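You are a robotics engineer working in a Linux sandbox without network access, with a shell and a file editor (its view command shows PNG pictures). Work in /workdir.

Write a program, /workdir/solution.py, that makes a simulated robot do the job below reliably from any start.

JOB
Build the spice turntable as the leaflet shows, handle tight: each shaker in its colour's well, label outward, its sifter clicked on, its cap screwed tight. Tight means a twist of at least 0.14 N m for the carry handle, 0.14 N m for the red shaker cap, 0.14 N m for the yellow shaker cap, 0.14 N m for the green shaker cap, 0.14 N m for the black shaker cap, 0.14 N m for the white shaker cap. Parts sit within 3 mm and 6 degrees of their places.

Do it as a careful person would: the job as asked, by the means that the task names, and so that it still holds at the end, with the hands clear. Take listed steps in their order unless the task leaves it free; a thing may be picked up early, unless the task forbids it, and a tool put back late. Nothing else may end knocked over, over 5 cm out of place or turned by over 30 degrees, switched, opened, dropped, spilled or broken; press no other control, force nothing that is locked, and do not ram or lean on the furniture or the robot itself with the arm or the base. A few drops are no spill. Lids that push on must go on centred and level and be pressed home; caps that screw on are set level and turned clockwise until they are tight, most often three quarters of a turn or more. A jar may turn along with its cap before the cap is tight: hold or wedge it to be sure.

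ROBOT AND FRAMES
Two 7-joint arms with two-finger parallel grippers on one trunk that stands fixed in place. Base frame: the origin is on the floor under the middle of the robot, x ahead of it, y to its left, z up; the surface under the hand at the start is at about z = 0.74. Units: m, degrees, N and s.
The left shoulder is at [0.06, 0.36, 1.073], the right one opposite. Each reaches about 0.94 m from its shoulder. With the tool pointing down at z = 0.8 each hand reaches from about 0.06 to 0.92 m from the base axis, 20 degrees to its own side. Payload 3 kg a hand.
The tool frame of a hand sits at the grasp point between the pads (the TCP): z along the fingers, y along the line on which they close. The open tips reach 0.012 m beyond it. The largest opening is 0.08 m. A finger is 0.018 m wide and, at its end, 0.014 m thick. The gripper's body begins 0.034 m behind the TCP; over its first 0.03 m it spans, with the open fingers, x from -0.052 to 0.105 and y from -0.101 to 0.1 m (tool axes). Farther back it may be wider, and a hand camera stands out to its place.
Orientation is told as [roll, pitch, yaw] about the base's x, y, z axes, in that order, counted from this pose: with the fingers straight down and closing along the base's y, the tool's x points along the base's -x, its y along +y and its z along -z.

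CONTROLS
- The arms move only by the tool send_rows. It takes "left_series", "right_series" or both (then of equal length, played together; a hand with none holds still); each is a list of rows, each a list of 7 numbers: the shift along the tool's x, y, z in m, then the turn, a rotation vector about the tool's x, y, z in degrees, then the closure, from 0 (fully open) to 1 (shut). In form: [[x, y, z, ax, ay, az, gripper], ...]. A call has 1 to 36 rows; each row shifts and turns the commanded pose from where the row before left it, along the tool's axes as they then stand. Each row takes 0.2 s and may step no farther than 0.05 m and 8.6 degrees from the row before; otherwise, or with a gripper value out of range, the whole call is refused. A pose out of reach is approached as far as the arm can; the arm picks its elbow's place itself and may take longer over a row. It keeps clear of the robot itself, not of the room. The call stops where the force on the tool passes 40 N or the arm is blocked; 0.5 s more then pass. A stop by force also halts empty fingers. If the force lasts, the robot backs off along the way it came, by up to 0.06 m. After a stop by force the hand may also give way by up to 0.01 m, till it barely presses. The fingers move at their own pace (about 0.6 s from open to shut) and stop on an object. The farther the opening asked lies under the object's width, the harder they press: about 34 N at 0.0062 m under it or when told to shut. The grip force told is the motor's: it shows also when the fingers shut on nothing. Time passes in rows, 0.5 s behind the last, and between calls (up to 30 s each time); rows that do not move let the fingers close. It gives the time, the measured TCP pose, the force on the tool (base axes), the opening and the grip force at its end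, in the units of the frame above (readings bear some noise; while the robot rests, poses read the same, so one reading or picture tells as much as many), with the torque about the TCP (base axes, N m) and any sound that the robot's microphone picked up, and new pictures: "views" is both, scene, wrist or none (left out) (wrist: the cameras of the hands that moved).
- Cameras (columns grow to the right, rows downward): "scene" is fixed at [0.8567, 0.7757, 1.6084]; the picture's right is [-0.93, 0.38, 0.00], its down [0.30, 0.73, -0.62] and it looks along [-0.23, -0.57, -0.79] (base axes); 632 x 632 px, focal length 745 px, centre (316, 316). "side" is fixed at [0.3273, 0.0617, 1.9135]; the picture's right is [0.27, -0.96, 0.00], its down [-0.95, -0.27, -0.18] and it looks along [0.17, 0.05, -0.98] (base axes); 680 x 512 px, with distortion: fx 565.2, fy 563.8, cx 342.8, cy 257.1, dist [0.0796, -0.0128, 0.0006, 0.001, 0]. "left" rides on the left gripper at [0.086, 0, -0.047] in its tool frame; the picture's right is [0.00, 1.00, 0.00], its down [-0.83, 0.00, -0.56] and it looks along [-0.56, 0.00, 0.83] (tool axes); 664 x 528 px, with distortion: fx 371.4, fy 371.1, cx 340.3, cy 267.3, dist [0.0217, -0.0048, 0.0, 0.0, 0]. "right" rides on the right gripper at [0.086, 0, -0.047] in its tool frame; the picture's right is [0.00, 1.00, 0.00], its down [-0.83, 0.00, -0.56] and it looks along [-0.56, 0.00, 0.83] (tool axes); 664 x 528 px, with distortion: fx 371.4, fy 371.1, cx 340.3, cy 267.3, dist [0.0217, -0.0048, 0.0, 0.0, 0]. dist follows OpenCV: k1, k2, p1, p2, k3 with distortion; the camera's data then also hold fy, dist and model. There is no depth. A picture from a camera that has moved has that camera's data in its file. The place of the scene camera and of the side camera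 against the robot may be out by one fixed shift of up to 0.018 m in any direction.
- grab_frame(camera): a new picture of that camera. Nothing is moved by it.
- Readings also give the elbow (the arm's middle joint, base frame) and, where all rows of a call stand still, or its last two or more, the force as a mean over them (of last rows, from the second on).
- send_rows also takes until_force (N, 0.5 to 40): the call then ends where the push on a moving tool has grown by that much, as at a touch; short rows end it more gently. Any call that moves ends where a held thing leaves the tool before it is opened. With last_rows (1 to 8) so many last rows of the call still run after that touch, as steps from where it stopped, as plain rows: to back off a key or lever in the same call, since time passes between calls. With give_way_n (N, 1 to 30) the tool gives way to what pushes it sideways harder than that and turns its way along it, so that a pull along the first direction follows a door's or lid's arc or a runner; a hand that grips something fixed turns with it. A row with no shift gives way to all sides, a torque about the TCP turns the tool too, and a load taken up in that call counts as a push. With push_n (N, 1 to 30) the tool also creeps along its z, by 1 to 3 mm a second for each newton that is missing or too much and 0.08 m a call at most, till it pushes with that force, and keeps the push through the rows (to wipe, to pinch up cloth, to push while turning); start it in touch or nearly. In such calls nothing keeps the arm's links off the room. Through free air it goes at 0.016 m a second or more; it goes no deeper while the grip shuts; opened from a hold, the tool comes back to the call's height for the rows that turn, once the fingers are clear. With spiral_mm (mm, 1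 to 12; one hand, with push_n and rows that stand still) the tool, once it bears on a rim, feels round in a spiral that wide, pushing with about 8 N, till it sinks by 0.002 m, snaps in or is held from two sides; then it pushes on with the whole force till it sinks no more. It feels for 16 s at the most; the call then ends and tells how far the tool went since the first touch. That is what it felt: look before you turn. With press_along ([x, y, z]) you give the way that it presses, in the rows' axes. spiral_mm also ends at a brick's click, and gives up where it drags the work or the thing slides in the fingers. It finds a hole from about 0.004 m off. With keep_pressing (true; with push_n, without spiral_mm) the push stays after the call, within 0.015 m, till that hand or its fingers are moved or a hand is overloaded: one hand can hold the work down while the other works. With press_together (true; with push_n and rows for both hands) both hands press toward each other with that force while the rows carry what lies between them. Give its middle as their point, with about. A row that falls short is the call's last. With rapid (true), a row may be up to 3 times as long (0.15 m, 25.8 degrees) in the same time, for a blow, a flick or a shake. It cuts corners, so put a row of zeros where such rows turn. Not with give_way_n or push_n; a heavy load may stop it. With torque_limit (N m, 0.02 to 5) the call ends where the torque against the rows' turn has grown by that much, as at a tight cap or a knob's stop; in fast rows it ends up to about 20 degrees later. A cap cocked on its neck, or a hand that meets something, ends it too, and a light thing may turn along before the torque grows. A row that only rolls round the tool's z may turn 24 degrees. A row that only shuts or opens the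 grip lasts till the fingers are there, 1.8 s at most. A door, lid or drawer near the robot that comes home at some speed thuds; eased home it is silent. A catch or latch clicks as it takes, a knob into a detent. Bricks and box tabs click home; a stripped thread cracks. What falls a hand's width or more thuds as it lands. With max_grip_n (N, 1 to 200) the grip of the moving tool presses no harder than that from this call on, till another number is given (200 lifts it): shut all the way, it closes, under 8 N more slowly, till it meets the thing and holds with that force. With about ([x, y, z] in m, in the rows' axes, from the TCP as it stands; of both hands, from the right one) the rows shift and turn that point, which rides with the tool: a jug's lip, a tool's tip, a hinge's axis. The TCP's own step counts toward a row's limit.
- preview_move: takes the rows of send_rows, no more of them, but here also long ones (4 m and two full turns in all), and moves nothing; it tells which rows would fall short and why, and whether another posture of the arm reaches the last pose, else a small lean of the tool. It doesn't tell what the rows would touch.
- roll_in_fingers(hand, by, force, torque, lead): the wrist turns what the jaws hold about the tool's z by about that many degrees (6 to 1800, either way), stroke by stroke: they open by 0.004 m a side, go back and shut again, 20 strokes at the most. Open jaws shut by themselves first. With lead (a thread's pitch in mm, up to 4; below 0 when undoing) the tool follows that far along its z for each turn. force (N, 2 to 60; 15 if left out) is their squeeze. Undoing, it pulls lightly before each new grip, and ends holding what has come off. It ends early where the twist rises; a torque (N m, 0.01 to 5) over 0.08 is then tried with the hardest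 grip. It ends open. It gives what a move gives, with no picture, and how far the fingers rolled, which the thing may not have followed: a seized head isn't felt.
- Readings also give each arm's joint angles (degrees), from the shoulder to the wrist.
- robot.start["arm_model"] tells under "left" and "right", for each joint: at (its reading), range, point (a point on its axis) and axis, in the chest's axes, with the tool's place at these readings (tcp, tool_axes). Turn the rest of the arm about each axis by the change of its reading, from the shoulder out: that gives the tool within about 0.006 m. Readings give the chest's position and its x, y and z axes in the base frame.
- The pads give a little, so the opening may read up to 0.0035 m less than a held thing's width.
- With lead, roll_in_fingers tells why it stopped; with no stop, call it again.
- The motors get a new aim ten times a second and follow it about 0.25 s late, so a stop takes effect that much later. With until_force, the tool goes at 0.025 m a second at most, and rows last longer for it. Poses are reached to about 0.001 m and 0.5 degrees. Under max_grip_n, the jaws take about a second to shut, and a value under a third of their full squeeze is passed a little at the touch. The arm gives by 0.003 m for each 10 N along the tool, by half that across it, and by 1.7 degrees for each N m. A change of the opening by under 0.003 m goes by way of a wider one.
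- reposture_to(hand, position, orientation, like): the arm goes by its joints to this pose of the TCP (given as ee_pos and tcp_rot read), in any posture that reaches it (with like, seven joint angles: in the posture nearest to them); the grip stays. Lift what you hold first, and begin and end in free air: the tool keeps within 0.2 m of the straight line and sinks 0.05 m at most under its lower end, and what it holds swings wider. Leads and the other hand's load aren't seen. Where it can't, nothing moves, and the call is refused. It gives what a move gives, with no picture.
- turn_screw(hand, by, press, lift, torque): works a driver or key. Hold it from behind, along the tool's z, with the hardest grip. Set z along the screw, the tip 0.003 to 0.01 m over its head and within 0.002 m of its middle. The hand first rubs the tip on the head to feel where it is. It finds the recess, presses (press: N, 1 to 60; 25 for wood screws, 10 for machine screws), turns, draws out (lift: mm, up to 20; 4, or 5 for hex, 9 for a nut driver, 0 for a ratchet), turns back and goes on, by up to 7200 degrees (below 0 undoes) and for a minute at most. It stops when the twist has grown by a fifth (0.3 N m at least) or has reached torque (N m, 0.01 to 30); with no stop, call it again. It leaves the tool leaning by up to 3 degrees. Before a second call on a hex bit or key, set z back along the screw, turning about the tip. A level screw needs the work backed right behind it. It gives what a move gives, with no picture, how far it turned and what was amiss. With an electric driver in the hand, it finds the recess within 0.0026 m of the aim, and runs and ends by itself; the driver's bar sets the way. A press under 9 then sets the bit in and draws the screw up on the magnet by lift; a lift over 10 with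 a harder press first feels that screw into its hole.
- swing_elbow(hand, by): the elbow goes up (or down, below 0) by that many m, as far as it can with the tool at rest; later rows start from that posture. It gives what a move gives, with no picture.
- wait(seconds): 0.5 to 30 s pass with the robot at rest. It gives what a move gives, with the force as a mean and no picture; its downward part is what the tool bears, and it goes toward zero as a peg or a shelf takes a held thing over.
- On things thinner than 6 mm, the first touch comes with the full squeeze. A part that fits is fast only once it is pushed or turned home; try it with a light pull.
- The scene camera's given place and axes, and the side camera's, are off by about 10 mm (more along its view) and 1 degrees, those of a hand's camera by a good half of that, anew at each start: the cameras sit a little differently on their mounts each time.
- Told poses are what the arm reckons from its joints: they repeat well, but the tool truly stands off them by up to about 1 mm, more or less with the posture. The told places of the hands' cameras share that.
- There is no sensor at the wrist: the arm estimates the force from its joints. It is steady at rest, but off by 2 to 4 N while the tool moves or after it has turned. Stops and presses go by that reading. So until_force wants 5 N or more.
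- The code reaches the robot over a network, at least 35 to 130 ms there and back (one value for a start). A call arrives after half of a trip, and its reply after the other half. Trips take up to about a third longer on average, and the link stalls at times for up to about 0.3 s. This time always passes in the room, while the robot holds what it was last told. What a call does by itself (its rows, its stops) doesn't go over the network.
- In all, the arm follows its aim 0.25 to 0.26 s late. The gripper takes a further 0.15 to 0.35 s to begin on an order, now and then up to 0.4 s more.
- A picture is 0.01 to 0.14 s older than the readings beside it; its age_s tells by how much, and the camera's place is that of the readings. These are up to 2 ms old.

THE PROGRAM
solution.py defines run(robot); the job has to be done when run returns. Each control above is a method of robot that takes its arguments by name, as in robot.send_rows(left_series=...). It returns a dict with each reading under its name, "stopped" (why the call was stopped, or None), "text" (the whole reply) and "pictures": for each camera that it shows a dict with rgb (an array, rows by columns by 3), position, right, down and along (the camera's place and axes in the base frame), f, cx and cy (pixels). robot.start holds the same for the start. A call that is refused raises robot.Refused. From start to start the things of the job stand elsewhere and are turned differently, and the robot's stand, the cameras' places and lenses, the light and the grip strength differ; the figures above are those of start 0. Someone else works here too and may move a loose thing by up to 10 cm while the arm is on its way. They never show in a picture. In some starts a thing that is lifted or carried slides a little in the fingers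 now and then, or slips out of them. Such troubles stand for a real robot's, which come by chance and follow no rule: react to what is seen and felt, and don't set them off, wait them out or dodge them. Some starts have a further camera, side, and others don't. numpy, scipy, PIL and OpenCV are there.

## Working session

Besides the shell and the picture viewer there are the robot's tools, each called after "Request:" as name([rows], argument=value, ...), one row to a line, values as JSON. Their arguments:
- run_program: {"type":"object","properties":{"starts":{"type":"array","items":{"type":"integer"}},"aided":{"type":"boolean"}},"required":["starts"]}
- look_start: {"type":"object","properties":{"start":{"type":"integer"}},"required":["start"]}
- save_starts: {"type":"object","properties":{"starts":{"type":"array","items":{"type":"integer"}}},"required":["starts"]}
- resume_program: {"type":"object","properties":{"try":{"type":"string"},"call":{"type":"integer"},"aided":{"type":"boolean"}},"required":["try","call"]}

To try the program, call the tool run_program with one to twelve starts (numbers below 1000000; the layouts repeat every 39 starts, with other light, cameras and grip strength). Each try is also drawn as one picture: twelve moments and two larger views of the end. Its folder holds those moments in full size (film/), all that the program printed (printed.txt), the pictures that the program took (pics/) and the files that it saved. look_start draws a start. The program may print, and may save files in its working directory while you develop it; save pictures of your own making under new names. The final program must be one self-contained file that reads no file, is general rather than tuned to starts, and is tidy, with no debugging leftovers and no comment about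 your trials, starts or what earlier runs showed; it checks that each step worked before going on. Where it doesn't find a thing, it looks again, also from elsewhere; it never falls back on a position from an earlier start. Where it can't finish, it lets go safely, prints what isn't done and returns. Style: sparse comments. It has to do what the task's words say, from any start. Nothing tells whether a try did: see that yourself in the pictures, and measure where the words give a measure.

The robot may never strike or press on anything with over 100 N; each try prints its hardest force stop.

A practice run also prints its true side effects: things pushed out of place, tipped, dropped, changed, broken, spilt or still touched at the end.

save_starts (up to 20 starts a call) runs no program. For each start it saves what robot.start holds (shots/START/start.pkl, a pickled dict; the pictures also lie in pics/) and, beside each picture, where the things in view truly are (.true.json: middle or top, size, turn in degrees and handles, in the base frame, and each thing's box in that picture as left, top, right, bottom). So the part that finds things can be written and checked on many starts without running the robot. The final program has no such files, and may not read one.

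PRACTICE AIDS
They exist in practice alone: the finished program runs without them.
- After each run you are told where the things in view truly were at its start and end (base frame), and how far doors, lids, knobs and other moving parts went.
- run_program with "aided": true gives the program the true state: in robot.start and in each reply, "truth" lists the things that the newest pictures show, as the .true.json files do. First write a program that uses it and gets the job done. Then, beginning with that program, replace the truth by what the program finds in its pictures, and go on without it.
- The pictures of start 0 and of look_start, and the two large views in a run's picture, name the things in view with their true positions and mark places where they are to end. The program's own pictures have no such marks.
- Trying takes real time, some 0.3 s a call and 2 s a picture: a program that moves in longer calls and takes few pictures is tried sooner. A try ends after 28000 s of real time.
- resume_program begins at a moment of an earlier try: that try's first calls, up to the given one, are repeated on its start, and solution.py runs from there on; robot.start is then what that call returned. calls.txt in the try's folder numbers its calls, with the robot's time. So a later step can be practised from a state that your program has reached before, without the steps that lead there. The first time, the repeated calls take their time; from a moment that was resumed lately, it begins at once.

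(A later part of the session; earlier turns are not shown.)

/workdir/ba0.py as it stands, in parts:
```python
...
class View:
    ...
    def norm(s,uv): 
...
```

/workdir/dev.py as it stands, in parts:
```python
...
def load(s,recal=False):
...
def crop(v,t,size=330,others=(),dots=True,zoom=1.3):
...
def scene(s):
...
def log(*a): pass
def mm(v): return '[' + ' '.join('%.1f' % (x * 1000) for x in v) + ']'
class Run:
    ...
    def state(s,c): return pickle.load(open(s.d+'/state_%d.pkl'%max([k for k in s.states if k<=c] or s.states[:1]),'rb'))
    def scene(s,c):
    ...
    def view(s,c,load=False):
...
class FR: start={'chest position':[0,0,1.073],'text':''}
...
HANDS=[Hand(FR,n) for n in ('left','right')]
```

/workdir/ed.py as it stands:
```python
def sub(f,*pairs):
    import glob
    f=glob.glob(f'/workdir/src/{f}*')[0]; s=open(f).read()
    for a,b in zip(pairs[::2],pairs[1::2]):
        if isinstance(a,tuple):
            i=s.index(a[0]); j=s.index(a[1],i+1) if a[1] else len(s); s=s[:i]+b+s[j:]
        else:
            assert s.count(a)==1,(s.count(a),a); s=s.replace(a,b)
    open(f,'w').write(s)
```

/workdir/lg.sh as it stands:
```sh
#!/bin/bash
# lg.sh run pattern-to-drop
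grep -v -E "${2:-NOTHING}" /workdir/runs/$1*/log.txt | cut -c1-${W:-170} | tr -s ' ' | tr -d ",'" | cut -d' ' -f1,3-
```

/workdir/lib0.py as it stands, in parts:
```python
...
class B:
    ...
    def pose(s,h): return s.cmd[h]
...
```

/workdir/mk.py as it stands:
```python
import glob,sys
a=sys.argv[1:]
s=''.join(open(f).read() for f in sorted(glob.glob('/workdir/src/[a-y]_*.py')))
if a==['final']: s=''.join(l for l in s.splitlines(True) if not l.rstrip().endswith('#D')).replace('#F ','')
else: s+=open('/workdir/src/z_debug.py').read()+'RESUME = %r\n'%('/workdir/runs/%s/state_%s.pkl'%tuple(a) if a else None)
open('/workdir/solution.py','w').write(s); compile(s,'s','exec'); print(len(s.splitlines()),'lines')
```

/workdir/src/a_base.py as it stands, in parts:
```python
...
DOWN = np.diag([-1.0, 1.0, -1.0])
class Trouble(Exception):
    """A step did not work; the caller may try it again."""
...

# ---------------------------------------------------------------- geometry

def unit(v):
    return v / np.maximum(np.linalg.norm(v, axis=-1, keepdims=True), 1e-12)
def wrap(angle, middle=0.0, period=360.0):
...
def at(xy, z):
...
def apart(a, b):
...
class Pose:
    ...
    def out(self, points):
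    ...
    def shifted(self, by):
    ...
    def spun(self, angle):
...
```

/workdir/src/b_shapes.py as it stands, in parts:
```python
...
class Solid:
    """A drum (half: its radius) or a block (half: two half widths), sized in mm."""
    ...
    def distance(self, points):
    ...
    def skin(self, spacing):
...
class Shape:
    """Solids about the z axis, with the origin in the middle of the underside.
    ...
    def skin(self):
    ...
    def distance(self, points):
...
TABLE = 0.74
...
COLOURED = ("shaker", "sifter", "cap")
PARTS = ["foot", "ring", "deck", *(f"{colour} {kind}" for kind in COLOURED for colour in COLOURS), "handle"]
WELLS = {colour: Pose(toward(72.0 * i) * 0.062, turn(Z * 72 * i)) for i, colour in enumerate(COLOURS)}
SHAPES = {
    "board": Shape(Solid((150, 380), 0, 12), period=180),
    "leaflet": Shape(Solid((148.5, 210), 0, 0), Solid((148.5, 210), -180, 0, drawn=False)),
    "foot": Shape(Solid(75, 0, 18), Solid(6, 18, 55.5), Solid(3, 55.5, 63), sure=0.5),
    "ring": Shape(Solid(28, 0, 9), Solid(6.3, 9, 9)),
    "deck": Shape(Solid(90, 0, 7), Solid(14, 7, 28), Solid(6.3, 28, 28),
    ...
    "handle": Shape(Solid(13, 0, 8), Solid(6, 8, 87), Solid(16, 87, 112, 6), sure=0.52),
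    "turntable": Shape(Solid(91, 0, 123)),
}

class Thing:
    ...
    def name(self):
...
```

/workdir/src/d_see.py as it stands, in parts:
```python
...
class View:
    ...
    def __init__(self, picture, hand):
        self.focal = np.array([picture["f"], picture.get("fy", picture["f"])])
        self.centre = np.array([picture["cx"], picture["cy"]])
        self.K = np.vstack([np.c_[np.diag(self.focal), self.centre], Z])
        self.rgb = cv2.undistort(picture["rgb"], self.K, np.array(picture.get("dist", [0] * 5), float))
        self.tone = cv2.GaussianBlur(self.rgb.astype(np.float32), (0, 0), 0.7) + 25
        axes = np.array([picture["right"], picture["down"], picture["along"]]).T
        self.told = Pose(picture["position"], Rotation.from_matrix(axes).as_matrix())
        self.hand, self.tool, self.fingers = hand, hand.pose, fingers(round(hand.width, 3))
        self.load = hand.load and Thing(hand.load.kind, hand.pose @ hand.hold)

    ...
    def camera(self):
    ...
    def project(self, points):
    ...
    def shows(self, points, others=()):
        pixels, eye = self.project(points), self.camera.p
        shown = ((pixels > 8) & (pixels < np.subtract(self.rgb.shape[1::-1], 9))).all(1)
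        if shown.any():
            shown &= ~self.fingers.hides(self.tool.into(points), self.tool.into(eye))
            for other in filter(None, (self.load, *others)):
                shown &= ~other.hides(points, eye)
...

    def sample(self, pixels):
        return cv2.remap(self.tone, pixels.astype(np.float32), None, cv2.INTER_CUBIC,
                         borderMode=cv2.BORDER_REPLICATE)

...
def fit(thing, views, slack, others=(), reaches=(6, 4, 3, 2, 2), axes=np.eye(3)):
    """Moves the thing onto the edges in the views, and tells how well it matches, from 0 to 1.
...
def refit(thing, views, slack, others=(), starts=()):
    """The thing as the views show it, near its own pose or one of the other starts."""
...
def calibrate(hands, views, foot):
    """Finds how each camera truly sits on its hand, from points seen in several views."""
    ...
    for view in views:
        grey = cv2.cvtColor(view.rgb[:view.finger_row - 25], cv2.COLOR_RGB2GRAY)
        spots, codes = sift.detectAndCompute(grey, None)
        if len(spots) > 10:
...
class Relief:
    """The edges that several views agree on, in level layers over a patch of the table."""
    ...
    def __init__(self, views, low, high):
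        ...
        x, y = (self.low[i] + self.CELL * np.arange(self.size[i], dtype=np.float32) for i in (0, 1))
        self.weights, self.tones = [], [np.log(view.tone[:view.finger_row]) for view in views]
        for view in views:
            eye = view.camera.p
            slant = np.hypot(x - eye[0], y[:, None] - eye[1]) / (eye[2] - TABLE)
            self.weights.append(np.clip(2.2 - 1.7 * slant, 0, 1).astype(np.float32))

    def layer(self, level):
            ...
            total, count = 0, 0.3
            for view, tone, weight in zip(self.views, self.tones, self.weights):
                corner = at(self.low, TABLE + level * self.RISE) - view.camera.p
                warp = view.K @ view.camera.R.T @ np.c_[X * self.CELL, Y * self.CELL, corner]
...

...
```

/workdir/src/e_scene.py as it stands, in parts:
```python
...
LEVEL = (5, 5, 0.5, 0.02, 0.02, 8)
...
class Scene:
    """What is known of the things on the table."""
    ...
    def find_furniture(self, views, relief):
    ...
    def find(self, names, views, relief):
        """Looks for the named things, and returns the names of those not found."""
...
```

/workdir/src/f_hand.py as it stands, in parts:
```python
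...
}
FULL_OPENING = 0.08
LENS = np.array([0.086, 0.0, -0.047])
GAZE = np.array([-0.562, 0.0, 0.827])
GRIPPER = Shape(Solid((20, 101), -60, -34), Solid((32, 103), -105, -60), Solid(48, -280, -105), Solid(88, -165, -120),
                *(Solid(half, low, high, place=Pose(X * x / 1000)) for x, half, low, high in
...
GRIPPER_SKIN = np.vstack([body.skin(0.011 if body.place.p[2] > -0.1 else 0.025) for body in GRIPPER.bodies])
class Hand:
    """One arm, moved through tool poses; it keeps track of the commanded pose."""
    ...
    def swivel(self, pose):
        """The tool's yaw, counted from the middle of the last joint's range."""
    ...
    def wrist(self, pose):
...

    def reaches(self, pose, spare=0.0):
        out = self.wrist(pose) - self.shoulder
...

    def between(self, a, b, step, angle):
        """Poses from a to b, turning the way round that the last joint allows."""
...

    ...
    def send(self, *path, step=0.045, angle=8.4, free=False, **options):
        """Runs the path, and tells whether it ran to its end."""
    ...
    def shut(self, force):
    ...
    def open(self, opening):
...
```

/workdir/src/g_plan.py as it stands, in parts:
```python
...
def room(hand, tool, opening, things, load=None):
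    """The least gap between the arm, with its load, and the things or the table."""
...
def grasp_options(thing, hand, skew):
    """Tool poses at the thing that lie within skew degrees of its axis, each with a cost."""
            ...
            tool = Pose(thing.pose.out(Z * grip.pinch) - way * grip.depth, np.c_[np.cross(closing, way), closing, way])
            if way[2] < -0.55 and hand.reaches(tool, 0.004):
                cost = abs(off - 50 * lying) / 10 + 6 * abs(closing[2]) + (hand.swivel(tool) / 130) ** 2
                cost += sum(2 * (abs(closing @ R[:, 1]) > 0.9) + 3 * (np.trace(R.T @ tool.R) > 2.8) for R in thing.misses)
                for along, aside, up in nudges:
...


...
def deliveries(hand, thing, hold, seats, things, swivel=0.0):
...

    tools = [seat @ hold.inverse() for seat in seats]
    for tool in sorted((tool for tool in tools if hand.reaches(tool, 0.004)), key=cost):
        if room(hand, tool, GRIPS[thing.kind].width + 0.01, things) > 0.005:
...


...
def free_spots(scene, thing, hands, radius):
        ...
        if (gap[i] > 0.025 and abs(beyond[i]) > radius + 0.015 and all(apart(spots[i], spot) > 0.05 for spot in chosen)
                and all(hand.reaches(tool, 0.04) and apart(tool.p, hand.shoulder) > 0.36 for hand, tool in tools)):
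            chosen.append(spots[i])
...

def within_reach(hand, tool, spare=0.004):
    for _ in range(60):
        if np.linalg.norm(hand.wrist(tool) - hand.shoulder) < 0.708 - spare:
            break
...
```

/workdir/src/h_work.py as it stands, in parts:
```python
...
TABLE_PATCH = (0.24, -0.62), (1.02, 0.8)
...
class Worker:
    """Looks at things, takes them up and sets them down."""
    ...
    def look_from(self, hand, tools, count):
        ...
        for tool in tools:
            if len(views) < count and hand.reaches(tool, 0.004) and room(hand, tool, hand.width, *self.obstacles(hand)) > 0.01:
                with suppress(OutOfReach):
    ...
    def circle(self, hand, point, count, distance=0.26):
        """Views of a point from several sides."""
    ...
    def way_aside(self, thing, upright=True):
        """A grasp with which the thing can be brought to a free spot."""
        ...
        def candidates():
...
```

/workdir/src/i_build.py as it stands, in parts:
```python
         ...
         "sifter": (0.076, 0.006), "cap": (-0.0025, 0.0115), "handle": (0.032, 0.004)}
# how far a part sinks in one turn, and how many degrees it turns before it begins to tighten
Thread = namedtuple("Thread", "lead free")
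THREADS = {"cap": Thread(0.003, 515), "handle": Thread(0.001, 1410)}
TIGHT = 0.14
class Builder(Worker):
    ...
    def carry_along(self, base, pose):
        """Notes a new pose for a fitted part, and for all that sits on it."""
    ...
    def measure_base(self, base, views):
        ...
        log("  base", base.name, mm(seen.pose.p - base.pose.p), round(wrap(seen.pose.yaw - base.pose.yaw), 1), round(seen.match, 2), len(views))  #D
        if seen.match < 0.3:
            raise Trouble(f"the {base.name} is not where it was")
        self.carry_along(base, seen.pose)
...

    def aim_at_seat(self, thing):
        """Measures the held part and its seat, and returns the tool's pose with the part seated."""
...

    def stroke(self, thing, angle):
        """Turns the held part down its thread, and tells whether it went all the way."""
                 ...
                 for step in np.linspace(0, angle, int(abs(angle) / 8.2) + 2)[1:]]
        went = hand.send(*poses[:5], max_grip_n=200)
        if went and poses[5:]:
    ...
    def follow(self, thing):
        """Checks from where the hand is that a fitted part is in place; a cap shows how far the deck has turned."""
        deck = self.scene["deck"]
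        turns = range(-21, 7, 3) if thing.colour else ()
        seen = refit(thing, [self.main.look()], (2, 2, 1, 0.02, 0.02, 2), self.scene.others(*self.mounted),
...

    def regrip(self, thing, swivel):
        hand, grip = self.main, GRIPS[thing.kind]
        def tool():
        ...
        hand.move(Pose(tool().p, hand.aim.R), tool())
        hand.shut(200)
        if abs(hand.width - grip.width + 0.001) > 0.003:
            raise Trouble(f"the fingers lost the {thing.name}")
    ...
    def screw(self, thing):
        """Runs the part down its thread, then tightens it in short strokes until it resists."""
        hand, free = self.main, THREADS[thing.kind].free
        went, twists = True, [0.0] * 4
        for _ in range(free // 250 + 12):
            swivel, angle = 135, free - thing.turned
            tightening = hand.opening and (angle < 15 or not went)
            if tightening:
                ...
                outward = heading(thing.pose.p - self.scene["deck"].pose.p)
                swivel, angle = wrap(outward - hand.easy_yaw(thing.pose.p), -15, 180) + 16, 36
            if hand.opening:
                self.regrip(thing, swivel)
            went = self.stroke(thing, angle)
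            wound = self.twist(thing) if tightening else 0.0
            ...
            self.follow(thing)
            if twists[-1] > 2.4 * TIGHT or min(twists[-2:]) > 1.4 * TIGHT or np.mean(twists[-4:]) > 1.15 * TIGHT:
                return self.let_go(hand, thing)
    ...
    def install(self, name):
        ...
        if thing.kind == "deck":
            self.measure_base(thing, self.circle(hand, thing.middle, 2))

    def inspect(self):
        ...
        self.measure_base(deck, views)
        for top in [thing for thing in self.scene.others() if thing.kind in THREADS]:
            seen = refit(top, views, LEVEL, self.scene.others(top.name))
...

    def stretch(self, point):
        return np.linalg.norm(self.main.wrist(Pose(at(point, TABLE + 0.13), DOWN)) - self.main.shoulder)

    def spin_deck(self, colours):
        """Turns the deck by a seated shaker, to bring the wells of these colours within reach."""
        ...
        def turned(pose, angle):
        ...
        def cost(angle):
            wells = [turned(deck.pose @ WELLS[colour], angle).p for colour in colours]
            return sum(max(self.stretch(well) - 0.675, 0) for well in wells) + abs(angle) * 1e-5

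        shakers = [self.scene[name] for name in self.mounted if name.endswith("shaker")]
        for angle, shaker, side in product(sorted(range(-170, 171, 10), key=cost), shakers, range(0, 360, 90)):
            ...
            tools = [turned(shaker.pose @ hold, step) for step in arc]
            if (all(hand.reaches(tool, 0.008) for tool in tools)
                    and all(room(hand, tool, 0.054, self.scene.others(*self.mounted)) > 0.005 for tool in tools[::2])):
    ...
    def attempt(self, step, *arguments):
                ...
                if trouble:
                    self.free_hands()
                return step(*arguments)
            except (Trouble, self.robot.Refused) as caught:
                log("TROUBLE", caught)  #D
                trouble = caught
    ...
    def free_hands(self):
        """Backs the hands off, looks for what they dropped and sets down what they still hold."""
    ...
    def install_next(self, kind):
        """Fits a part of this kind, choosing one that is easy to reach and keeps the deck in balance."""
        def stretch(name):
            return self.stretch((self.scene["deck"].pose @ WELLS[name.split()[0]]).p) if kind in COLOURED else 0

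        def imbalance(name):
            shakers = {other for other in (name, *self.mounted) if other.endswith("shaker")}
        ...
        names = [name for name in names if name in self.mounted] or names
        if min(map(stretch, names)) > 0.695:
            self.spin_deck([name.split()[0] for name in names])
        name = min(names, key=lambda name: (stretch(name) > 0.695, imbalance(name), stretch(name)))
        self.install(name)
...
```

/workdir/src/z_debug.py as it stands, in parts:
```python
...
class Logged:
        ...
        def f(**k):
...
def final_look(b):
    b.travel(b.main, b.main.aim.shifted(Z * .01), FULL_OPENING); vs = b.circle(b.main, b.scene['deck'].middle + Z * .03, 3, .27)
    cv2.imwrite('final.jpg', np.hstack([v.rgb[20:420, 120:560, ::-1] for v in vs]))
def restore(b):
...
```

```bash
cd /workdir && python3 - <<'E'
from ed import sub
sub('b_','''    "turntable": Shape(Solid(91, 0, 123)),
''','''    "rim": Shape(Solid(90, 0, 7)),
    "turntable": Shape(Solid(91, 0, 123)),
''')
sub('f_',('    def reaches(self, pose','    def between'),'''    def spare_reach(self, pose):
        return REACH - np.linalg.norm(self.wrist(pose) - self.shoulder)

    def reaches(self, pose, spare=0.0):
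        return (self.spare_reach(pose) > spare and apart(self.wrist(pose), self.shoulder) > 0.22
                and abs(self.swivel(pose)) < 155 and pose.p[1] * self.side > -0.3)

''','''FULL_OPENING = 0.08
''','''FULL_OPENING = 0.08
# how far the wrist goes from the shoulder with ease
REACH = 0.704
''')
sub('g_','''hand.reaches(tool, 0.004):
                cost = abs(off - 50 * lying) / 10 + 6 * abs(closing[2]) + (hand.swivel(tool) / 130) ** 2
''','''hand.reaches(tool, -0.014 * (skew > 30)):
                cost = abs(off - 50 * lying) / 10 + 6 * abs(closing[2]) + (hand.swivel(tool) / 130) ** 2
                cost -= 1000 * min(hand.spare_reach(tool), 0)
''','if hand.reaches(tool, 0.004)), key=cost','if hand.reaches(tool)), key=cost','hand.reaches(tool, 0.04)','hand.reaches(tool, 0.036)',
'def within_reach(hand, tool, spare=0.004):','def within_reach(hand, tool, spare=0.0):','if np.linalg.norm(hand.wrist(tool) - hand.shoulder) < 0.708 - spare:','if hand.spare_reach(tool) > spare:')
sub('h_','hand.reaches(tool, 0.004) and room','hand.reaches(tool) and room')
sub('i_','''# how far a part sinks in one turn, and how many degrees it turns before it begins to tighten
Thread = namedtuple("Thread", "lead free")
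THREADS = {"cap": Thread(0.003, 515), "handle": Thread(0.001, 1410)}''','''# how far a part sinks in one turn, how many degrees it turns before it begins to tighten, and a squeeze
# with which the pads slip at well over the twist asked for, but before the turntable is dragged along
Thread = namedtuple("Thread", "lead free squeeze")
THREADS = {"cap": Thread(0.003, 515, 21), "handle": Thread(0.001, 1410, 29)}''',
'def stroke(self, thing, angle):','def stroke(self, thing, angle, squeeze=200):','hand.send(*poses[:5], max_grip_n=200)','hand.send(*poses[:5], max_grip_n=squeeze)',
'def regrip(self, thing, swivel):','def regrip(self, thing, swivel, squeeze):','''        hand.shut(200)
        if abs''','''        hand.shut(squeeze)
        if abs''',
'''        hand, free = self.main, THREADS[thing.kind].free
''','''        hand, thread = self.main, THREADS[thing.kind]
''','range(free // 250 + 12)','range(thread.free // 250 + 14)','''            swivel, angle = 135, free - thing.turned
''','''            swivel, angle, squeeze = 135, thread.free - thing.turned, 200
''','''-15, 180) + 16, 36
''','''-15, 180) + 16, 36
                squeeze = thread.squeeze + 3 * sum(int(twist > TIGHT / 2) for twist in twists[-3:])
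''','self.regrip(thing, swivel)','self.regrip(thing, swivel, squeeze)','went = self.stroke(thing, angle)','went = self.stroke(thing, angle, squeeze)',
'twists[-1] > 2.4 * TIGHT or','twists[-1] > 2 * TIGHT or',
('    def stretch(self, point):','    def spin_deck'),'''    def reach_over(self, colour, angle=0):
        """The reach that the main hand has to spare over a well, once the deck is turned by the angle."""
        well = self.scene["deck"].pose.spun(angle) @ WELLS[colour]
        return self.main.spare_reach(Pose(at(well.p, TABLE + 0.13), DOWN))

''',('            wells = [turned(deck.pose @ WELLS','        shakers = [self'),'''            return sum(max(0.029 - self.reach_over(colour, angle), 0) for colour in colours) + abs(angle) * 1e-5

''','hand.reaches(tool, 0.008)','hand.reaches(tool, 0.004)',
('        def stretch(name):','        def imbalance'),'''        def reach(name):
            return self.reach_over(name.split()[0]) if kind in COLOURED else 1

''','if min(map(stretch, names)) > 0.695:','if max(map(reach, names)) < 0.009:','(stretch(name) > 0.695, imbalance(name), stretch(name))','(reach(name) < 0.009, imbalance(name), -reach(name))',
'''    def aim_at_seat(self, thing):''','''    def find_deck(self):
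        """Measures the fitted deck from afar, wherever it has got to, and returns the views."""
        deck = self.scene["deck"]
        views, others = self.circle(self.main, deck.middle + Z * 0.03, 3), self.scene.others("deck")
        rims = Relief(views, deck.pose.p[:2] - 0.22, deck.pose.p[:2] + 0.22).candidates("rim", [Pose(deck.pose.p * Z)], 6)
        rim = max((refit(rim, views, LEVEL, others) for rim in (Thing("rim", deck.pose), *rims)), key=attrgetter("match"))
        self.carry_along(self.scene["foot"], self.scene["foot"].pose.shifted(at(rim.pose.p - deck.pose.p, 0)))
        self.measure_base(deck, views)
        return views

    def aim_at_seat(self, thing):''',
'''            self.measure_base(thing, self.circle(hand, thing.middle, 2))
''','''            self.find_deck()
''',('''        deck = self.scene["deck"]
        views = self.circle(self.main, deck.middle + Z * 0.05''','        for top in'),'''        views = self.find_deck()
''','''        if seen.match < 0.3:
            raise Trouble(f"the {base.name} is not where it was")''','''        if seen.match < 0.3:
            raise SeatMoved(f"the {base.name} is not where it was")''',
'''                    self.free_hands()
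''','''                    self.free_hands()
                if isinstance(trouble, SeatMoved) and "deck" in self.mounted:
                    self.find_deck()
''')
sub('a_','''

# ---------------------------------------------------------------- geometry''','''

class SeatMoved(Trouble):
    """The part that another one is to go on is not where it was."""


# ---------------------------------------------------------------- geometry''')
E
grep -n "0.708\|stretch" src/*.py; cat > t1.py <<'E'
from dev import *
r=Run('041_start16'); S=r.scene(490); t=S['green sifter']; S.things.pop('black cap')
w=Worker(FR); w.scene=S; w.can_follow=lambda *a:True; Hand.can_follow=lambda *a:True
for p in ((.893,-.0825),(.9,-.07),(.9,-.05)):
    t.pose=Pose(at(p,TABLE)); t0=time.time(); g=w.way_aside(t); print(g and (g.tool.p,g.tool.tilt,g.hand.swivel(g.tool),g.hand.spare_reach(g.tool),g.opening),time.time()-t0)
# deck search on the inspection views of finished runs, from a wrong guess
for s in (4,6,7,10,13):
    r=Run(f'041_start{s}'); cs=sorted(r.v)[-3:]; V=[r.view(c) for c in cs]; T=r.v[cs[-1]]['truth']['deck']
    for d,a in (((0,0),0),((.012,-.008),-15),((-.03,.02),10),((.06,.05),20)):
        b=Builder(FR); b.scene=r.scene(cs[0]); b.mounted=r.state(cs[0])['mounted']; b.circle=lambda *a:V; report=lambda *a:0
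        k=b.scene['deck']; b.carry_along(k,k.pose.spun(a)); f=b.scene['foot']; b.carry_along(f,f.pose.shifted(at(d,0))); t0=time.time()
        import dev; dev.report=report
        try: b.find_deck(); print(s,mm(k.middle-T['centre']),round(wrap(k.pose.yaw-T['yaw']+90)),round(time.time()-t0,1),end=' | ')
        except Trouble as e: print(s,e,end=' | ')
    print()
E
python3 t1.py
```

```text
src/f_hand.py:155:        """Moves toward the goal, over the last stretch slowly, and tells whether something was met."""
(array([ 0.8879, -0.0854,  0.7554]), 135.0, np.float64(146.65272533631673), np.float64(1.0857931368457585e-06), 0.05) 0.15045714378356934
None 0.1360630989074707
None 0.05468392372131348
4 [0.3 1.0 0.4] 0 7.0 | 4 the deck is not where it was | 4 the deck is not where it was | 4 the deck is not where it was | 
6 [-0.7 -0.3 0.5] 1 6.9 | 6 the deck is not where it was | 6 the deck is not where it was | 6 the deck is not where it was | 
7 [0.7 0.5 0.0] 1 6.9 | 7 the deck is not where it was | 7 the deck is not where it was | 7 the deck is not where it was | 
10 [0.9 -0.5 0.2] 0 7.4 | 10 the deck is not where it was | 10 [-3.7 0.2 0.2] 1 7.4 | 10 the deck is not where it was | 
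13 the deck is not where it was | 13 the deck is not where it was | 13 the deck is not where it was | 13 the deck is not where it was | 
```

```bash
cd /workdir && cat > t1.py <<'E'
from dev import *
ims=[]
for s in (4,13):
    r=Run(f'041_start{s}'); cs=sorted(r.v)[-3:]; V=[r.view(c) for c in cs]; T=r.v[cs[-1]]['truth']['deck']; S=r.scene(cs[0]); k=S['deck']; o=S.others('deck')
    print(s,k.pose.p,r.state(cs[0])['mounted'][:3],[round(refit(Thing(n,k.pose),V,LEVEL,o).match,2) for n in ('rim','deck')])
    for c in Relief(V,k.pose.p[:2]-.22,k.pose.p[:2]+.22).candidates('rim',[Pose(k.pose.p*Z)],6):
        f=refit(c,V,LEVEL,o); g=fit(Thing('rim',c.pose),V,LEVEL); print(mm(c.pose.p-k.pose.p),mm(f.pose.p-k.pose.p),round(f.match,2),round(g.match,2))
    ims+=[crop(v,Thing('rim',k.pose),260,o) for v in V[:2]]
cv2.imwrite('v/o.png',np.hstack(ims))
from collections import Counter
r=Run('041_start16'); S=r.scene(490); t=S['green sifter']; S.things.pop('black cap'); h=HANDS[1]
for p in ((.9,-.07),):
    t.pose=Pose(at(p,TABLE)); C=Counter()
    for c,hh,tool in grasp_options(t,h,76):
        why='self' if t.distance(tool.out(GRIPPER_SKIN)).min()<.002 else 'table' if room(h,tool,.04,[])<.001 else next((o.name for o in S.others(t.name) if room(h,tool,.04,[o])<.001),'ok')
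        C[round(180-tool.tilt),why]+=1
    print(sorted(C.items()))
E
python3 t1.py
```

```text
4 [0.7415 0.2206 0.7794] ['ring', 'deck', 'red shaker'] [0.32, 0.5]
[174.0 -128.0 0.0] [176.6 -128.2 -0.1] 0.27 0.15
[0.0 88.0 0.0] [0.4 88.2 -0.0] 0.19 0.17
[6.0 -4.0 0.0] [5.7 -3.5 0.1] 0.29 0.2
[186.0 -132.0 0.0] [189.1 -134.5 -0.0] 0.27 0.19
[172.0 128.0 0.0] [175.8 128.9 -0.2] 0.29 0.17
[0.0 -184.0 0.0] [-0.3 -183.5 -0.0] 0.1 0.11
13 [0.6927 0.1704 0.7786] ['ring', 'deck', 'green shaker'] [0.32, 0.44]
[182.0 -118.0 0.0] [179.6 -114.2 0.0] 0.32 0.15
[10.0 -126.0 0.0] [9.8 -126.0 -0.0] 0.14 0.15
[-2.0 102.0 0.0] [-1.8 102.3 -0.1] 0.16 0.16
[4.0 2.0 0.0] [1.8 5.0 -0.0] 0.3 0.15
[168.0 70.0 0.0] [168.0 71.2 -0.0] 0.24 0.17
[12.0 80.0 0.0] [14.4 84.0 -0.3] 0.18 0.13
[((40, 'leaflet'), 2), ((40, 'table'), 14), ((45, 'leaflet'), 6), ((45, 'table'), 42), ((50, 'leaflet'), 2), ((50, 'table'), 54), ((55, 'table'), 56)]
```

View /workdir/v/o.png

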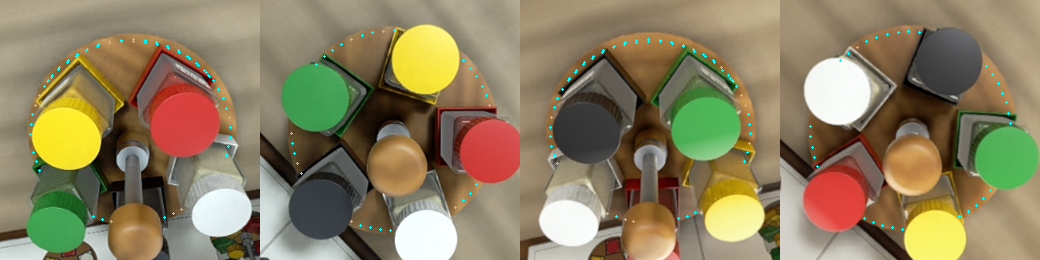

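```bash
cd /workdir && cat > t1.py <<'E'
from dev import *
from collections import defaultdict
D=defaultdict(set)
for f in glob.glob('shots/*/pics/*scene*.true.json')+glob.glob('shots/*/*scene*.true.json'):
    T=json.load(open(f)); T=T['things'] if isinstance(T,dict) else T
    for t in T: D[t['name'].split()[-1]].add(tuple(t['size']))
print(dict(D))
for s in (4,13,6):
    r=Run(f'041_start{s}'); c=r.states[2]; cs=[k for k in sorted(r.v) if k<=c][-2:]; V=[r.view(c) for c in cs]; S=r.scene(c); k=S['deck']; out=[]
    for R in np.arange(88,101,1.):
        SHAPES['rim']=Shape(Solid(R,0,7)); out.append('%.0f:%.2f'%(R,fit(Thing('rim',k.pose),V,(.3,.3,.1,.01,.01,.01),S.others('deck'),(2,2)).match))
    print(*out)
    if s==4: cv2.imwrite('v/o.png',np.hstack([crop(v,k,420,zoom=1.2) for v in V]))
E
python3 t1.py
```

```text
{'foot': {(0.15, 0.15, 0.063)}, 'ring': {(0.056, 0.056, 0.009)}, 'deck': {(0.188, 0.188, 0.028)}, 'shaker': {(0.042, 0.042, 0.082)}, 'sifter': {(0.034, 0.034, 0.009)}, 'cap': {(0.042, 0.042, 0.02)}}
88:0.15 89:0.15 90:0.16 91:0.19 92:0.16 93:0.20 94:0.57 95:0.53 96:0.17 97:0.16 98:0.16 99:0.14 100:0.12
88:0.14 89:0.14 90:0.16 91:0.18 92:0.14 93:0.20 94:0.56 95:0.51 96:0.20 97:0.22 98:0.20 99:0.15 100:0.11
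88:0.15 89:0.13 90:0.14 91:0.13 92:0.13 93:0.15 94:0.48 95:0.51 96:0.18 97:0.19 98:0.14 99:0.12 100:0.13
```

```bash
cd /workdir && sed -i 's/Solid(90, 0, 7)/Solid(94.4, 0, 7)/g; s/Solid(91, 0, 123)/Solid(94.4, 0, 123)/' src/b_* && cat > t1.py <<'E'
from dev import *
import dev; dev.report=lambda *a:0
r=Run('041_start4'); c=r.states[2]; cs=[k for k in sorted(r.v) if k<=c][-2:]; k=r.scene(c)['deck']; V=[r.view(c) for c in cs]; k=refit(k,V,LEVEL); print(k.match)
cv2.imwrite('v/o.png',np.hstack([crop(v,k,450,zoom=1.1) for v in V]))
for s in (4,6,7,10,13):
    r=Run(f'041_start{s}'); cs=sorted(r.v)[-3:]; V=[r.view(c) for c in cs]; T=r.v[cs[-1]]['truth']['deck']
    for d,a in (((0,0),0),((.012,-.008),-15),((-.03,.02),10),((.06,.05),20)):
        b=Builder(FR); b.scene=r.scene(cs[0]); b.mounted=r.state(cs[0])['mounted']; b.circle=lambda *a:V
        k=b.scene['deck']; b.carry_along(k,k.pose.spun(a)); f=b.scene['foot']; b.carry_along(f,f.pose.shifted(at(d,0))); t0=time.time()
        try: b.find_deck(); print(s,mm(k.middle-T['centre']),round(wrap(k.pose.yaw-T['yaw']+90)),round(time.time()-t0,1),end=' | ')
        except Trouble as e: print(s,e,end=' | ')
    print()
E
python3 t1.py
```

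```text
0.7471609892932112
4 [0.3 1.0 0.4] 0 2.6 | 4 [0.2 1.0 0.4] 0 8.1 | 4 [0.3 1.0 0.4] 0 7.9 | 4 [0.3 1.0 0.4] 0 7.4 | 
6 [0.3 0.4 0.4] 0 6.9 | 6 [0.2 0.5 0.4] -1 7.0 | 6 [0.1 0.3 0.4] 0 7.0 | 6 the deck is not where it was | 
7 [1.4 0.1 -0.1] 1 2.5 | 7 [1.3 -0.1 -0.1] 0 7.3 | 7 [1.2 0.1 -0.0] 1 7.3 | 7 [1.2 0.0 -0.0] 1 7.1 | 
10 [1.2 -0.2 0.2] 0 2.6 | 10 [1.2 -0.2 0.2] -1 7.8 | 10 [1.2 -0.1 0.2] -1 7.7 | 10 [1.2 -0.1 0.2] -1 7.5 | 
13 [1.2 0.1 -0.4] 1 7.0 | 13 [1.3 0.0 -0.4] 0 7.1 | 13 [1.1 -0.0 -0.4] 0 7.2 | 13 [1.2 0.1 -0.4] 1 7.5 | 
```

View /workdir/v/o.png

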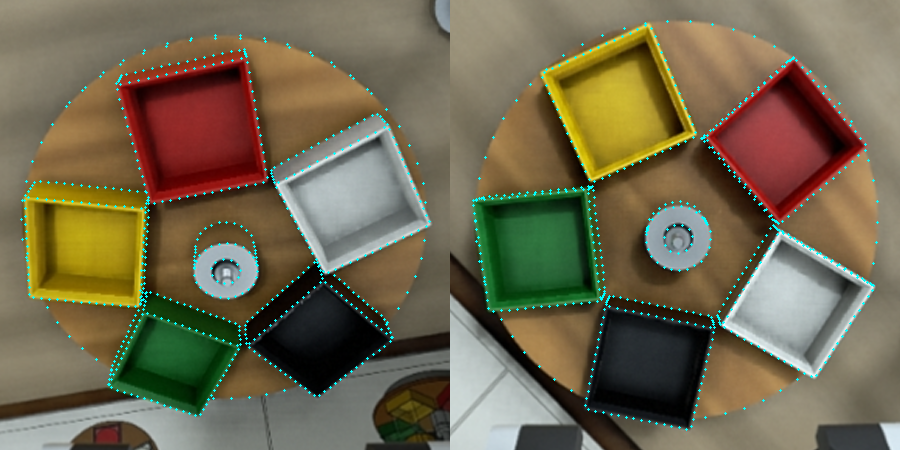

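```bash
cd /workdir && OMP_NUM_THREADS=1 python3 t2.py; python3 mk.py
```

```text
(0, 50, [], [])
(2, 45, [], [])
(3, 46, [], [])
(5, 49, [], [])
(8, 49, [], [('black cap', '[-0.6 -0.3 -0.5]', 23, 23, 0.95)])
(11, 51, [], [('black sifter', '[-1.4 2.5 1.2]', 0, 0, 0.89)])
(12, 47, ['white shaker'], [])
(18, 53, [], [])
1822 lines
```

Request:
run_program(starts=[9,15,16,17,19,1,8,12,18,11,5,53], aided=true)

```text
start 9: the program did not end by itself; ended at 78 s after 96 calls; force stops 0; side effects: none; picture: runs/043_start9/film.png
truly, at the start (base frame, m): turntable foot middle [0.74, 0.27, 0.784], turned -90.0 degrees; bearing ring middle [0.79, 0.405, 0.756], turned -90.0 degrees; turntable deck middle [0.756, 0.605, 0.766], turned -174.0 degrees; chili shaker middle [0.632, 0.415, 0.793], turned 160.0 degrees; mustard shaker middle [0.603, 0.496, 0.793], turned 91.0 degrees; dill shaker middle [0.643, 0.14, 0.793], turned 176.0 degrees; pepper shaker middle [0.514, 0.155, 0.781], turned 96.0 degrees; garlic shaker middle [0.609, -0.003, 0.793], turned -76.0 degrees; red sifter middle [0.639, -0.068, 0.756], turned -93.0 degrees; red shaker cap middle [0.791, 0.122, 0.762], turned -111.0 degrees; yellow sifter middle [0.542, -0.036, 0.756], turned -81.0 degrees; yellow shaker cap middle [0.751, -0.085, 0.762], turned -177.0 degrees; green sifter middle [0.494, 0.038, 0.744], turned 143.0 degrees; green shaker cap middle [0.653, -0.151, 0.75], turned 58.0 degrees; black sifter middle [0.735, 0.003, 0.756], turned 91.0 degrees; black shaker cap middle [0.754, -0.156, 0.75], turned 12.0 degrees
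truly, at the end (base frame, m): turntable foot middle [0.74, 0.27, 0.784], turned -90.0 degrees; bearing ring middle [0.79, 0.405, 0.756], turned -90.0 degrees; turntable deck middle [0.756, 0.605, 0.766], turned -174.0 degrees; chili shaker middle [0.632, 0.415, 0.793], turned 160.0 degrees; mustard shaker middle [0.603, 0.496, 0.793], turned 91.0 degrees; dill shaker middle [0.643, 0.14, 0.793], turned 176.0 degrees; pepper shaker middle [0.514, 0.155, 0.781], turned 96.0 degrees; garlic shaker middle [0.609, -0.003, 0.793], turned -76.0 degrees; red sifter middle [0.639, -0.068, 0.756], turned -93.0 degrees; red shaker cap middle [0.791, 0.122, 0.762], turned -111.0 degrees; yellow sifter middle [0.542, -0.036, 0.756], turned -81.0 degrees; yellow shaker cap middle [0.751, -0.085, 0.762], turned -177.0 degrees; green sifter middle [0.494, 0.038, 0.744], turned 143.0 degrees; green shaker cap middle [0.653, -0.151, 0.75], turned 58.0 degrees; black sifter middle [0.735, 0.003, 0.756], turned 91.0 degrees; black shaker cap middle [0.754, -0.156, 0.75], turned 12.0 degrees

start 15: the simulator could not run this start; take another

start 16: the simulator could not run this start; take another

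start 17: the simulator could not run this start; take another

start 19: the simulator could not run this start; take another

start 1: the simulator could not run this start; take another

start 8: the simulator could not run this start; take another

start 12: the simulator could not run this start; take another

start 18: the simulator could not run this start; take another

start 11: the program ran to its end; ended at 521 s after 472 calls; force stops 0; side effects: none; picture: runs/043_start11/film.png
truly, at the start (base frame, m): turntable foot middle [0.69, 0.17, 0.784], turned -90.0 degrees; bearing ring middle [0.74, 0.305, 0.756], turned -90.0 degrees; turntable deck middle [0.618, 0.476, 0.766], turned 121.0 degrees; chili shaker middle [0.574, 0.085, 0.793], turned 88.0 degrees; mustard shaker middle [0.454, 0.284, 0.781], turned 83.0 degrees; dill shaker middle [0.629, -0.015, 0.793], turned -12.0 degrees; pepper shaker middle [0.552, 0.181, 0.793], turned -76.0 degrees; garlic shaker middle [0.742, -0.018, 0.793], turned 70.0 degrees; red sifter middle [0.655, -0.215, 0.754], turned 92.0 degrees; red shaker cap middle [0.743, -0.27, 0.75], turned 165.0 degrees; yellow sifter middle [0.607, -0.094, 0.756], turned 46.0 degrees; yellow shaker cap middle [0.454, 0.032, 0.75], turned -89.0 degrees; green sifter middle [0.579, -0.254, 0.744], turned 173.0 degrees; green shaker cap middle [0.559, -0.002, 0.762], turned 97.0 degrees; black sifter middle [0.894, -0.099, 0.744], turned 30.0 degrees; black shaker cap middle [0.477, -0.182, 0.757], turned -122.0 degrees
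truly, at the end (base frame, m): turntable foot middle [0.69, 0.17, 0.784], turned -90.0 degrees; bearing ring middle [0.691, 0.17, 0.774], turned -112.0 degrees; turntable deck middle [0.691, 0.17, 0.793], turned 105.0 degrees; chili shaker middle [0.751, 0.186, 0.827], turned 105.0 degrees; mustard shaker middle [0.695, 0.232, 0.827], turned 177.0 degrees; dill shaker middle [0.633, 0.192, 0.827], turned -110.0 degrees; pepper shaker middle [0.652, 0.121, 0.827], turned -39.0 degrees; garlic shaker middle [0.725, 0.117, 0.827], turned 32.0 degrees; red sifter middle [0.655, -0.215, 0.754], turned 92.0 degrees; red shaker cap middle [0.743, -0.27, 0.75], turned 165.0 degrees; yellow sifter middle [0.607, -0.094, 0.756], turned 45.0 degrees; yellow shaker cap middle [0.454, 0.032, 0.75], turned -89.0 degrees; green sifter middle [0.633, 0.192, 0.867], turned -97.0 degrees; green shaker cap middle [0.559, -0.002, 0.762], turned 97.0 degrees; black sifter middle [0.894, -0.099, 0.744], turned 30.0 degrees; black shaker cap middle [0.476, -0.182, 0.757], turned -122.0 degrees
Stopped: there is no way to take hold of the black sifter
Not fitted: red sifter, yellow sifter, black sifter, white sifter, red cap, yellow cap, green cap, black cap, white cap, handle
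sim 521.2 real 1741 cpu 107 calls 472

start 5: the simulator could not run this start; take another

start 53: the program did not end by itself; ended at 68 s after 94 calls; force stops 0; side effects: none; picture: runs/043_start53/film.png
truly, at the start (base frame, m): turntable foot middle [0.79, 0.12, 0.784], turned -90.0 degrees; bearing ring middle [0.853, 0.251, 0.756], turned -74.0 degrees; turntable deck middle [0.817, 0.484, 0.766], turned 55.0 degrees; chili shaker middle [0.563, -0.037, 0.781], turned -64.0 degrees; mustard shaker middle [0.519, 0.038, 0.761], turned 84.0 degrees; dill shaker middle [0.639, -0.049, 0.793], turned -52.0 degrees; pepper shaker middle [0.628, 0.214, 0.793], turned -57.0 degrees; garlic shaker middle [0.774, -0.14, 0.793], turned -105.0 degrees; red sifter middle [0.792, -0.333, 0.744], turned -98.0 degrees; red shaker cap middle [0.701, -0.148, 0.762], turned -38.0 degrees; yellow sifter middle [0.747, -0.063, 0.756], turned -87.0 degrees; yellow shaker cap middle [0.608, -0.152, 0.762], turned 32.0 degrees; green sifter middle [0.901, -0.325, 0.744], turned -64.0 degrees; green shaker cap middle [0.632, 0.104, 0.762], turned 46.0 degrees; black sifter middle [0.593, -0.225, 0.756], turned -31.0 degrees; black shaker cap middle [0.884, -0.145, 0.762], turned 28.0 degrees
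truly, at the end (base frame, m): turntable foot middle [0.79, 0.12, 0.784], turned -90.0 degrees; bearing ring middle [0.853, 0.251, 0.756], turned -74.0 degrees; turntable deck middle [0.817, 0.484, 0.766], turned 55.0 degrees; chili shaker middle [0.563, -0.037, 0.781], turned -64.0 degrees; mustard shaker middle [0.519, 0.038, 0.761], turned 84.0 degrees; dill shaker middle [0.639, -0.049, 0.793], turned -52.0 degrees; pepper shaker middle [0.628, 0.214, 0.793], turned -57.0 degrees; garlic shaker middle [0.774, -0.14, 0.793], turned -105.0 degrees; red sifter middle [0.792, -0.333, 0.744], turned -98.0 degrees; red shaker cap middle [0.701, -0.148, 0.762], turned -38.0 degrees; yellow sifter middle [0.747, -0.063, 0.756], turned -87.0 degrees; yellow shaker cap middle [0.608, -0.152, 0.762], turned 32.0 degrees; green sifter middle [0.901, -0.325, 0.744], turned -64.0 degrees; green shaker cap middle [0.632, 0.104, 0.762], turned 46.0 degrees; black sifter middle [0.593, -0.225, 0.756], turned -31.0 degrees; black shaker cap middle [0.884, -0.145, 0.762], turned 28.0 degrees
```

```bash
cd /workdir; free -m; cat /sys/fs/cgroup/memory.max /sys/fs/cgroup/memory.peak /sys/fs/cgroup/memory.events 2>&1; df -h /workdir /tmp | cat; du -sh runs; ls runs | grep 043; ls runs/043_start9 runs/043_start15; tail -n 3 runs/043_start9/printed.txt runs/043_start9/calls.txt; ps aux --sort=-rss | head -5 | cut -c1-150
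cat > t1.py <<'E'
from dev import *
import resource
def m(t): print(t,resource.getrusage(0).ru_maxrss//1024)
m('start'); r=Run('043_start11'); V=[r.view(c) for c in sorted(r.v) if c<=96]; m(len(V))
calibrate(list(r.H.values()),V,r.scene(96)['foot']); m('cal')
rel=Relief(V,*TABLE_PATCH); S=Scene(); S.find_furniture(V,rel); S.find(PARTS,V,rel); m('find')
E
python3 t1.py
```

```text
               total        used        free      shared  buff/cache   available
Mem:            3984         349        3634          13         230        3635
Swap:              0           0           0
cat: /sys/fs/cgroup/memory.max: No such file or directory
cat: /sys/fs/cgroup/memory.peak: No such file or directory
cat: /sys/fs/cgroup/memory.events: No such file or directory
Filesystem      Size  Used Avail Use% Mounted on
/dev/vda        252G  5.0G   77G   7% /
/dev/vda        252G  5.0G   77G   7% /
3.4G	runs
043_start1
043_start11
043_start12
043_start15
043_start16
043_start17
043_start18
043_start19
043_start5
043_start53
043_start8
043_start9
runs/043_start15:
log.txt
pics
printed.txt
solution.py
views.pkl

runs/043_start9:
calls.txt
film
film.png
log.txt
pics
printed.txt
solution.py
views.pkl
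==> runs/043_start9/printed.txt <==

==> runs/043_start9/calls.txt <==
94 75.9 s preview_move
95 77.7 s send_rows
96 77.8 s grab_frame
USER       PID %CPU %MEM    VSZ   RSS TTY      STAT START   TIME COMMAND
root         1  0.3  0.3  65716 13772 ?        S<Ll Dec22   2:16 /process_api --firecracker-init --addr 0.0.0.0:2024 --max-ws-buffer-size 32768 --bloc
agent    20668  0.0  0.1   7112  4224 ?        R    06:50   0:00 ps aux --sort=-rss
agent    20655  0.0  0.0   6068  3292 ?        S    06:50   0:00 bash /dev/fd/3
start 97
28 246
cal 305
find 453
```

```bash
cd /workdir && dmesg 2>&1 | grep -i -m2 "killed process" | cut -c1-160; python3 - <<'E'
from ed import sub
sub('d_','''        self.rgb = cv2.undistort(picture["rgb"], self.K, np.array(picture.get("dist", [0] * 5), float))
        self.tone = cv2.GaussianBlur(self.rgb.astype(np.float32), (0, 0), 0.7) + 25
''','''        rgb = cv2.undistort(picture["rgb"], self.K, np.array(picture.get("dist", [0] * 5), float))
        self.grey = cv2.cvtColor(rgb, cv2.COLOR_RGB2GRAY)
        self.tone = cv2.GaussianBlur((rgb.astype(np.uint16) + 25) * 128, (7, 7), 0.7)
''','self.rgb.shape[1::-1]','self.grey.shape[::-1]','''        return cv2.remap(self.tone, pixels.astype(np.float32), None, cv2.INTER_CUBIC,
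                         borderMode=cv2.BORDER_REPLICATE)''','''        return cv2.remap(self.tone, pixels.astype(np.float32), None, cv2.INTER_CUBIC,
                         borderMode=cv2.BORDER_REPLICATE).astype(np.float32)''',
'''        grey = cv2.cvtColor(view.rgb[:view.finger_row - 25], cv2.COLOR_RGB2GRAY)
        spots, codes = sift.detectAndCompute(grey, None)''','''        spots, codes = sift.detectAndCompute(view.grey[:view.finger_row - 25], None)''',
'''        self.weights, self.tones = [], [np.log(view.tone[:view.finger_row]) for view in views]
''','''        self.weights = []
''','0, 1).astype(np.float32))','0, 1).astype(np.float16))','''            for view, tone, weight in zip(self.views, self.tones, self.weights):
''','''            for view, weight in zip(self.views, self.weights):
                tone, weight = np.log(view.tone[:view.finger_row], dtype=np.float32), weight.astype(np.float32)
''')
sub('z_','v.rgb[20:420, 120:560, ::-1]','(v.tone[20:420, 120:560, ::-1] / 128 - 25).clip(0, 255).astype(np.uint8)')
E
echo "View.rgb=property(lambda v:(v.tone/128-25).clip(0,255).astype(np.uint8))" >> dev.py; time python3 t1.py; ./lg.sh 043_start11 "press|shut|above|down \S* \[|confirm|hold|base|true|seen|let go|landed" | tail -20 | head -12 | cut -c1-200
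cat > t3.py <<'E'
from dev import *
from collections import Counter
r=Run('043_start11'); S=r.scene(470); t=S['black sifter']; h=HANDS[1]; C=Counter(); L=S['leaflet']; print(t.pose.p,t.pose.tilt,L.pose.p,L.skin.min(0),L.skin.max(0))
for c,hh,tool in grasp_options(t,h,76):
    why='self' if t.distance(tool.out(GRIPPER_SKIN)).min()<.002 else 'table' if room(h,tool,.04,[])<.001 else next((o.name for o in S.others(t.name) if room(h,tool,.04,[o])<.001),'ok')
    C[round(180-tool.tilt),why]+=1
    if why=='leaflet' and tool.p[2]<.7565: print(round(180-tool.tilt),round(h.swivel(tool)),round(h.spare_reach(tool),4),round(room(h,tool,.04,[L]),4),end='; ')
print(sorted(C.items()))
V=[r.view(c) for c in sorted(r.v) if c<=96]; V=[v for v in V if v.shows(t.skin).all()]; print(len(V))
ims=[]
for v in sorted(V,key=lambda v:np.linalg.norm(v.camera.p-t.middle))[:2]:
    im=v.rgb[...,::-1].copy()
    for p in v.project(L.skin[L.skin[:,2]>.735]): cv2.circle(im,tuple(np.clip(p,-9,9999).astype(int)),1,(255,255,0),-1)
    ims.append(im)
cv2.imwrite('v/o.png',np.hstack(ims))
E
python3 t3.py
```

```text
start 97
28 173
cal 232
find 295
311 pick yellow shaker left tool [0.453 0.284 0.796] swivel -42 lean [-0. 0. 0.] open 0.058
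335 follow [0.6 0.7 0.1] yellow shaker [0.695 0.233 0.827] tilt 0 match 0.62 err [-0.4 0.9 -0.3] tilt 0 dyaw -1
335 checkpoint
336 pick black shaker left tool [ 0.349 -0.07 0.796] swivel -4 lean [0. 0. 0.] open 0.058
360 follow [0.0 -0.8 0.2] black shaker [0.651 0.122 0.827] tilt 0 match 0.53 err [-0.1 1.1 -0.2] tilt 0 dyaw -0
360 checkpoint
361 pick red shaker left tool [0.349 0.13 0.796] swivel 8 lean [0. 0. 0.] open 0.058
385 follow [0.4 0.6 0.4] red shaker [0.75 0.187 0.827] tilt 0 match 0.51 err [-0.8 0.5 0.1] tilt 0 dyaw -0
385 checkpoint
387 stop left [4.1 -2.3 1.8] [-0. -0.2 -0.2] [ 2.4 -2. 0.9]
389 pick green sifter right tool [ 0.578 -0.254 0.754] swivel 4 lean [-0. -0. 0.] open 0.05
402 set down green sifter [ 0.35 -0.13 0.753] swivel 6 lean [0. 0. 0.]
[ 0.893  -0.0982  0.74  ] 2.5935929054227896e-05 [0.8799 0.1705 0.8681] [ 0.7892 -0.0396  0.6406] [1.1132 0.3806 0.9858]
40 102 -0.008 -0.0526; 35 117 -0.0049 -0.0443; 40 117 0.0002 -0.0443; 35 133 -0.0019 -0.0298; 40 133 0.0027 -0.0275; 35 148 -0.0034 -0.0153; 40 148 0.0015 -0.0131; [((30, 'leaflet'), 6), ((30, 'table'), 42), ((35, 'leaflet'), 6), ((35, 'table'), 50), ((40, 'leaflet'), 8), ((40, 'table'), 64), ((45, 'leaflet'), 4), ((45, 'table'), 68), ((50, 'leaflet'), 3), ((50, 'table'), 77), ((55, 'table'), 80)]
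6
real	0m40.571s
user	0m43.717s
sys	0m1.267s
```

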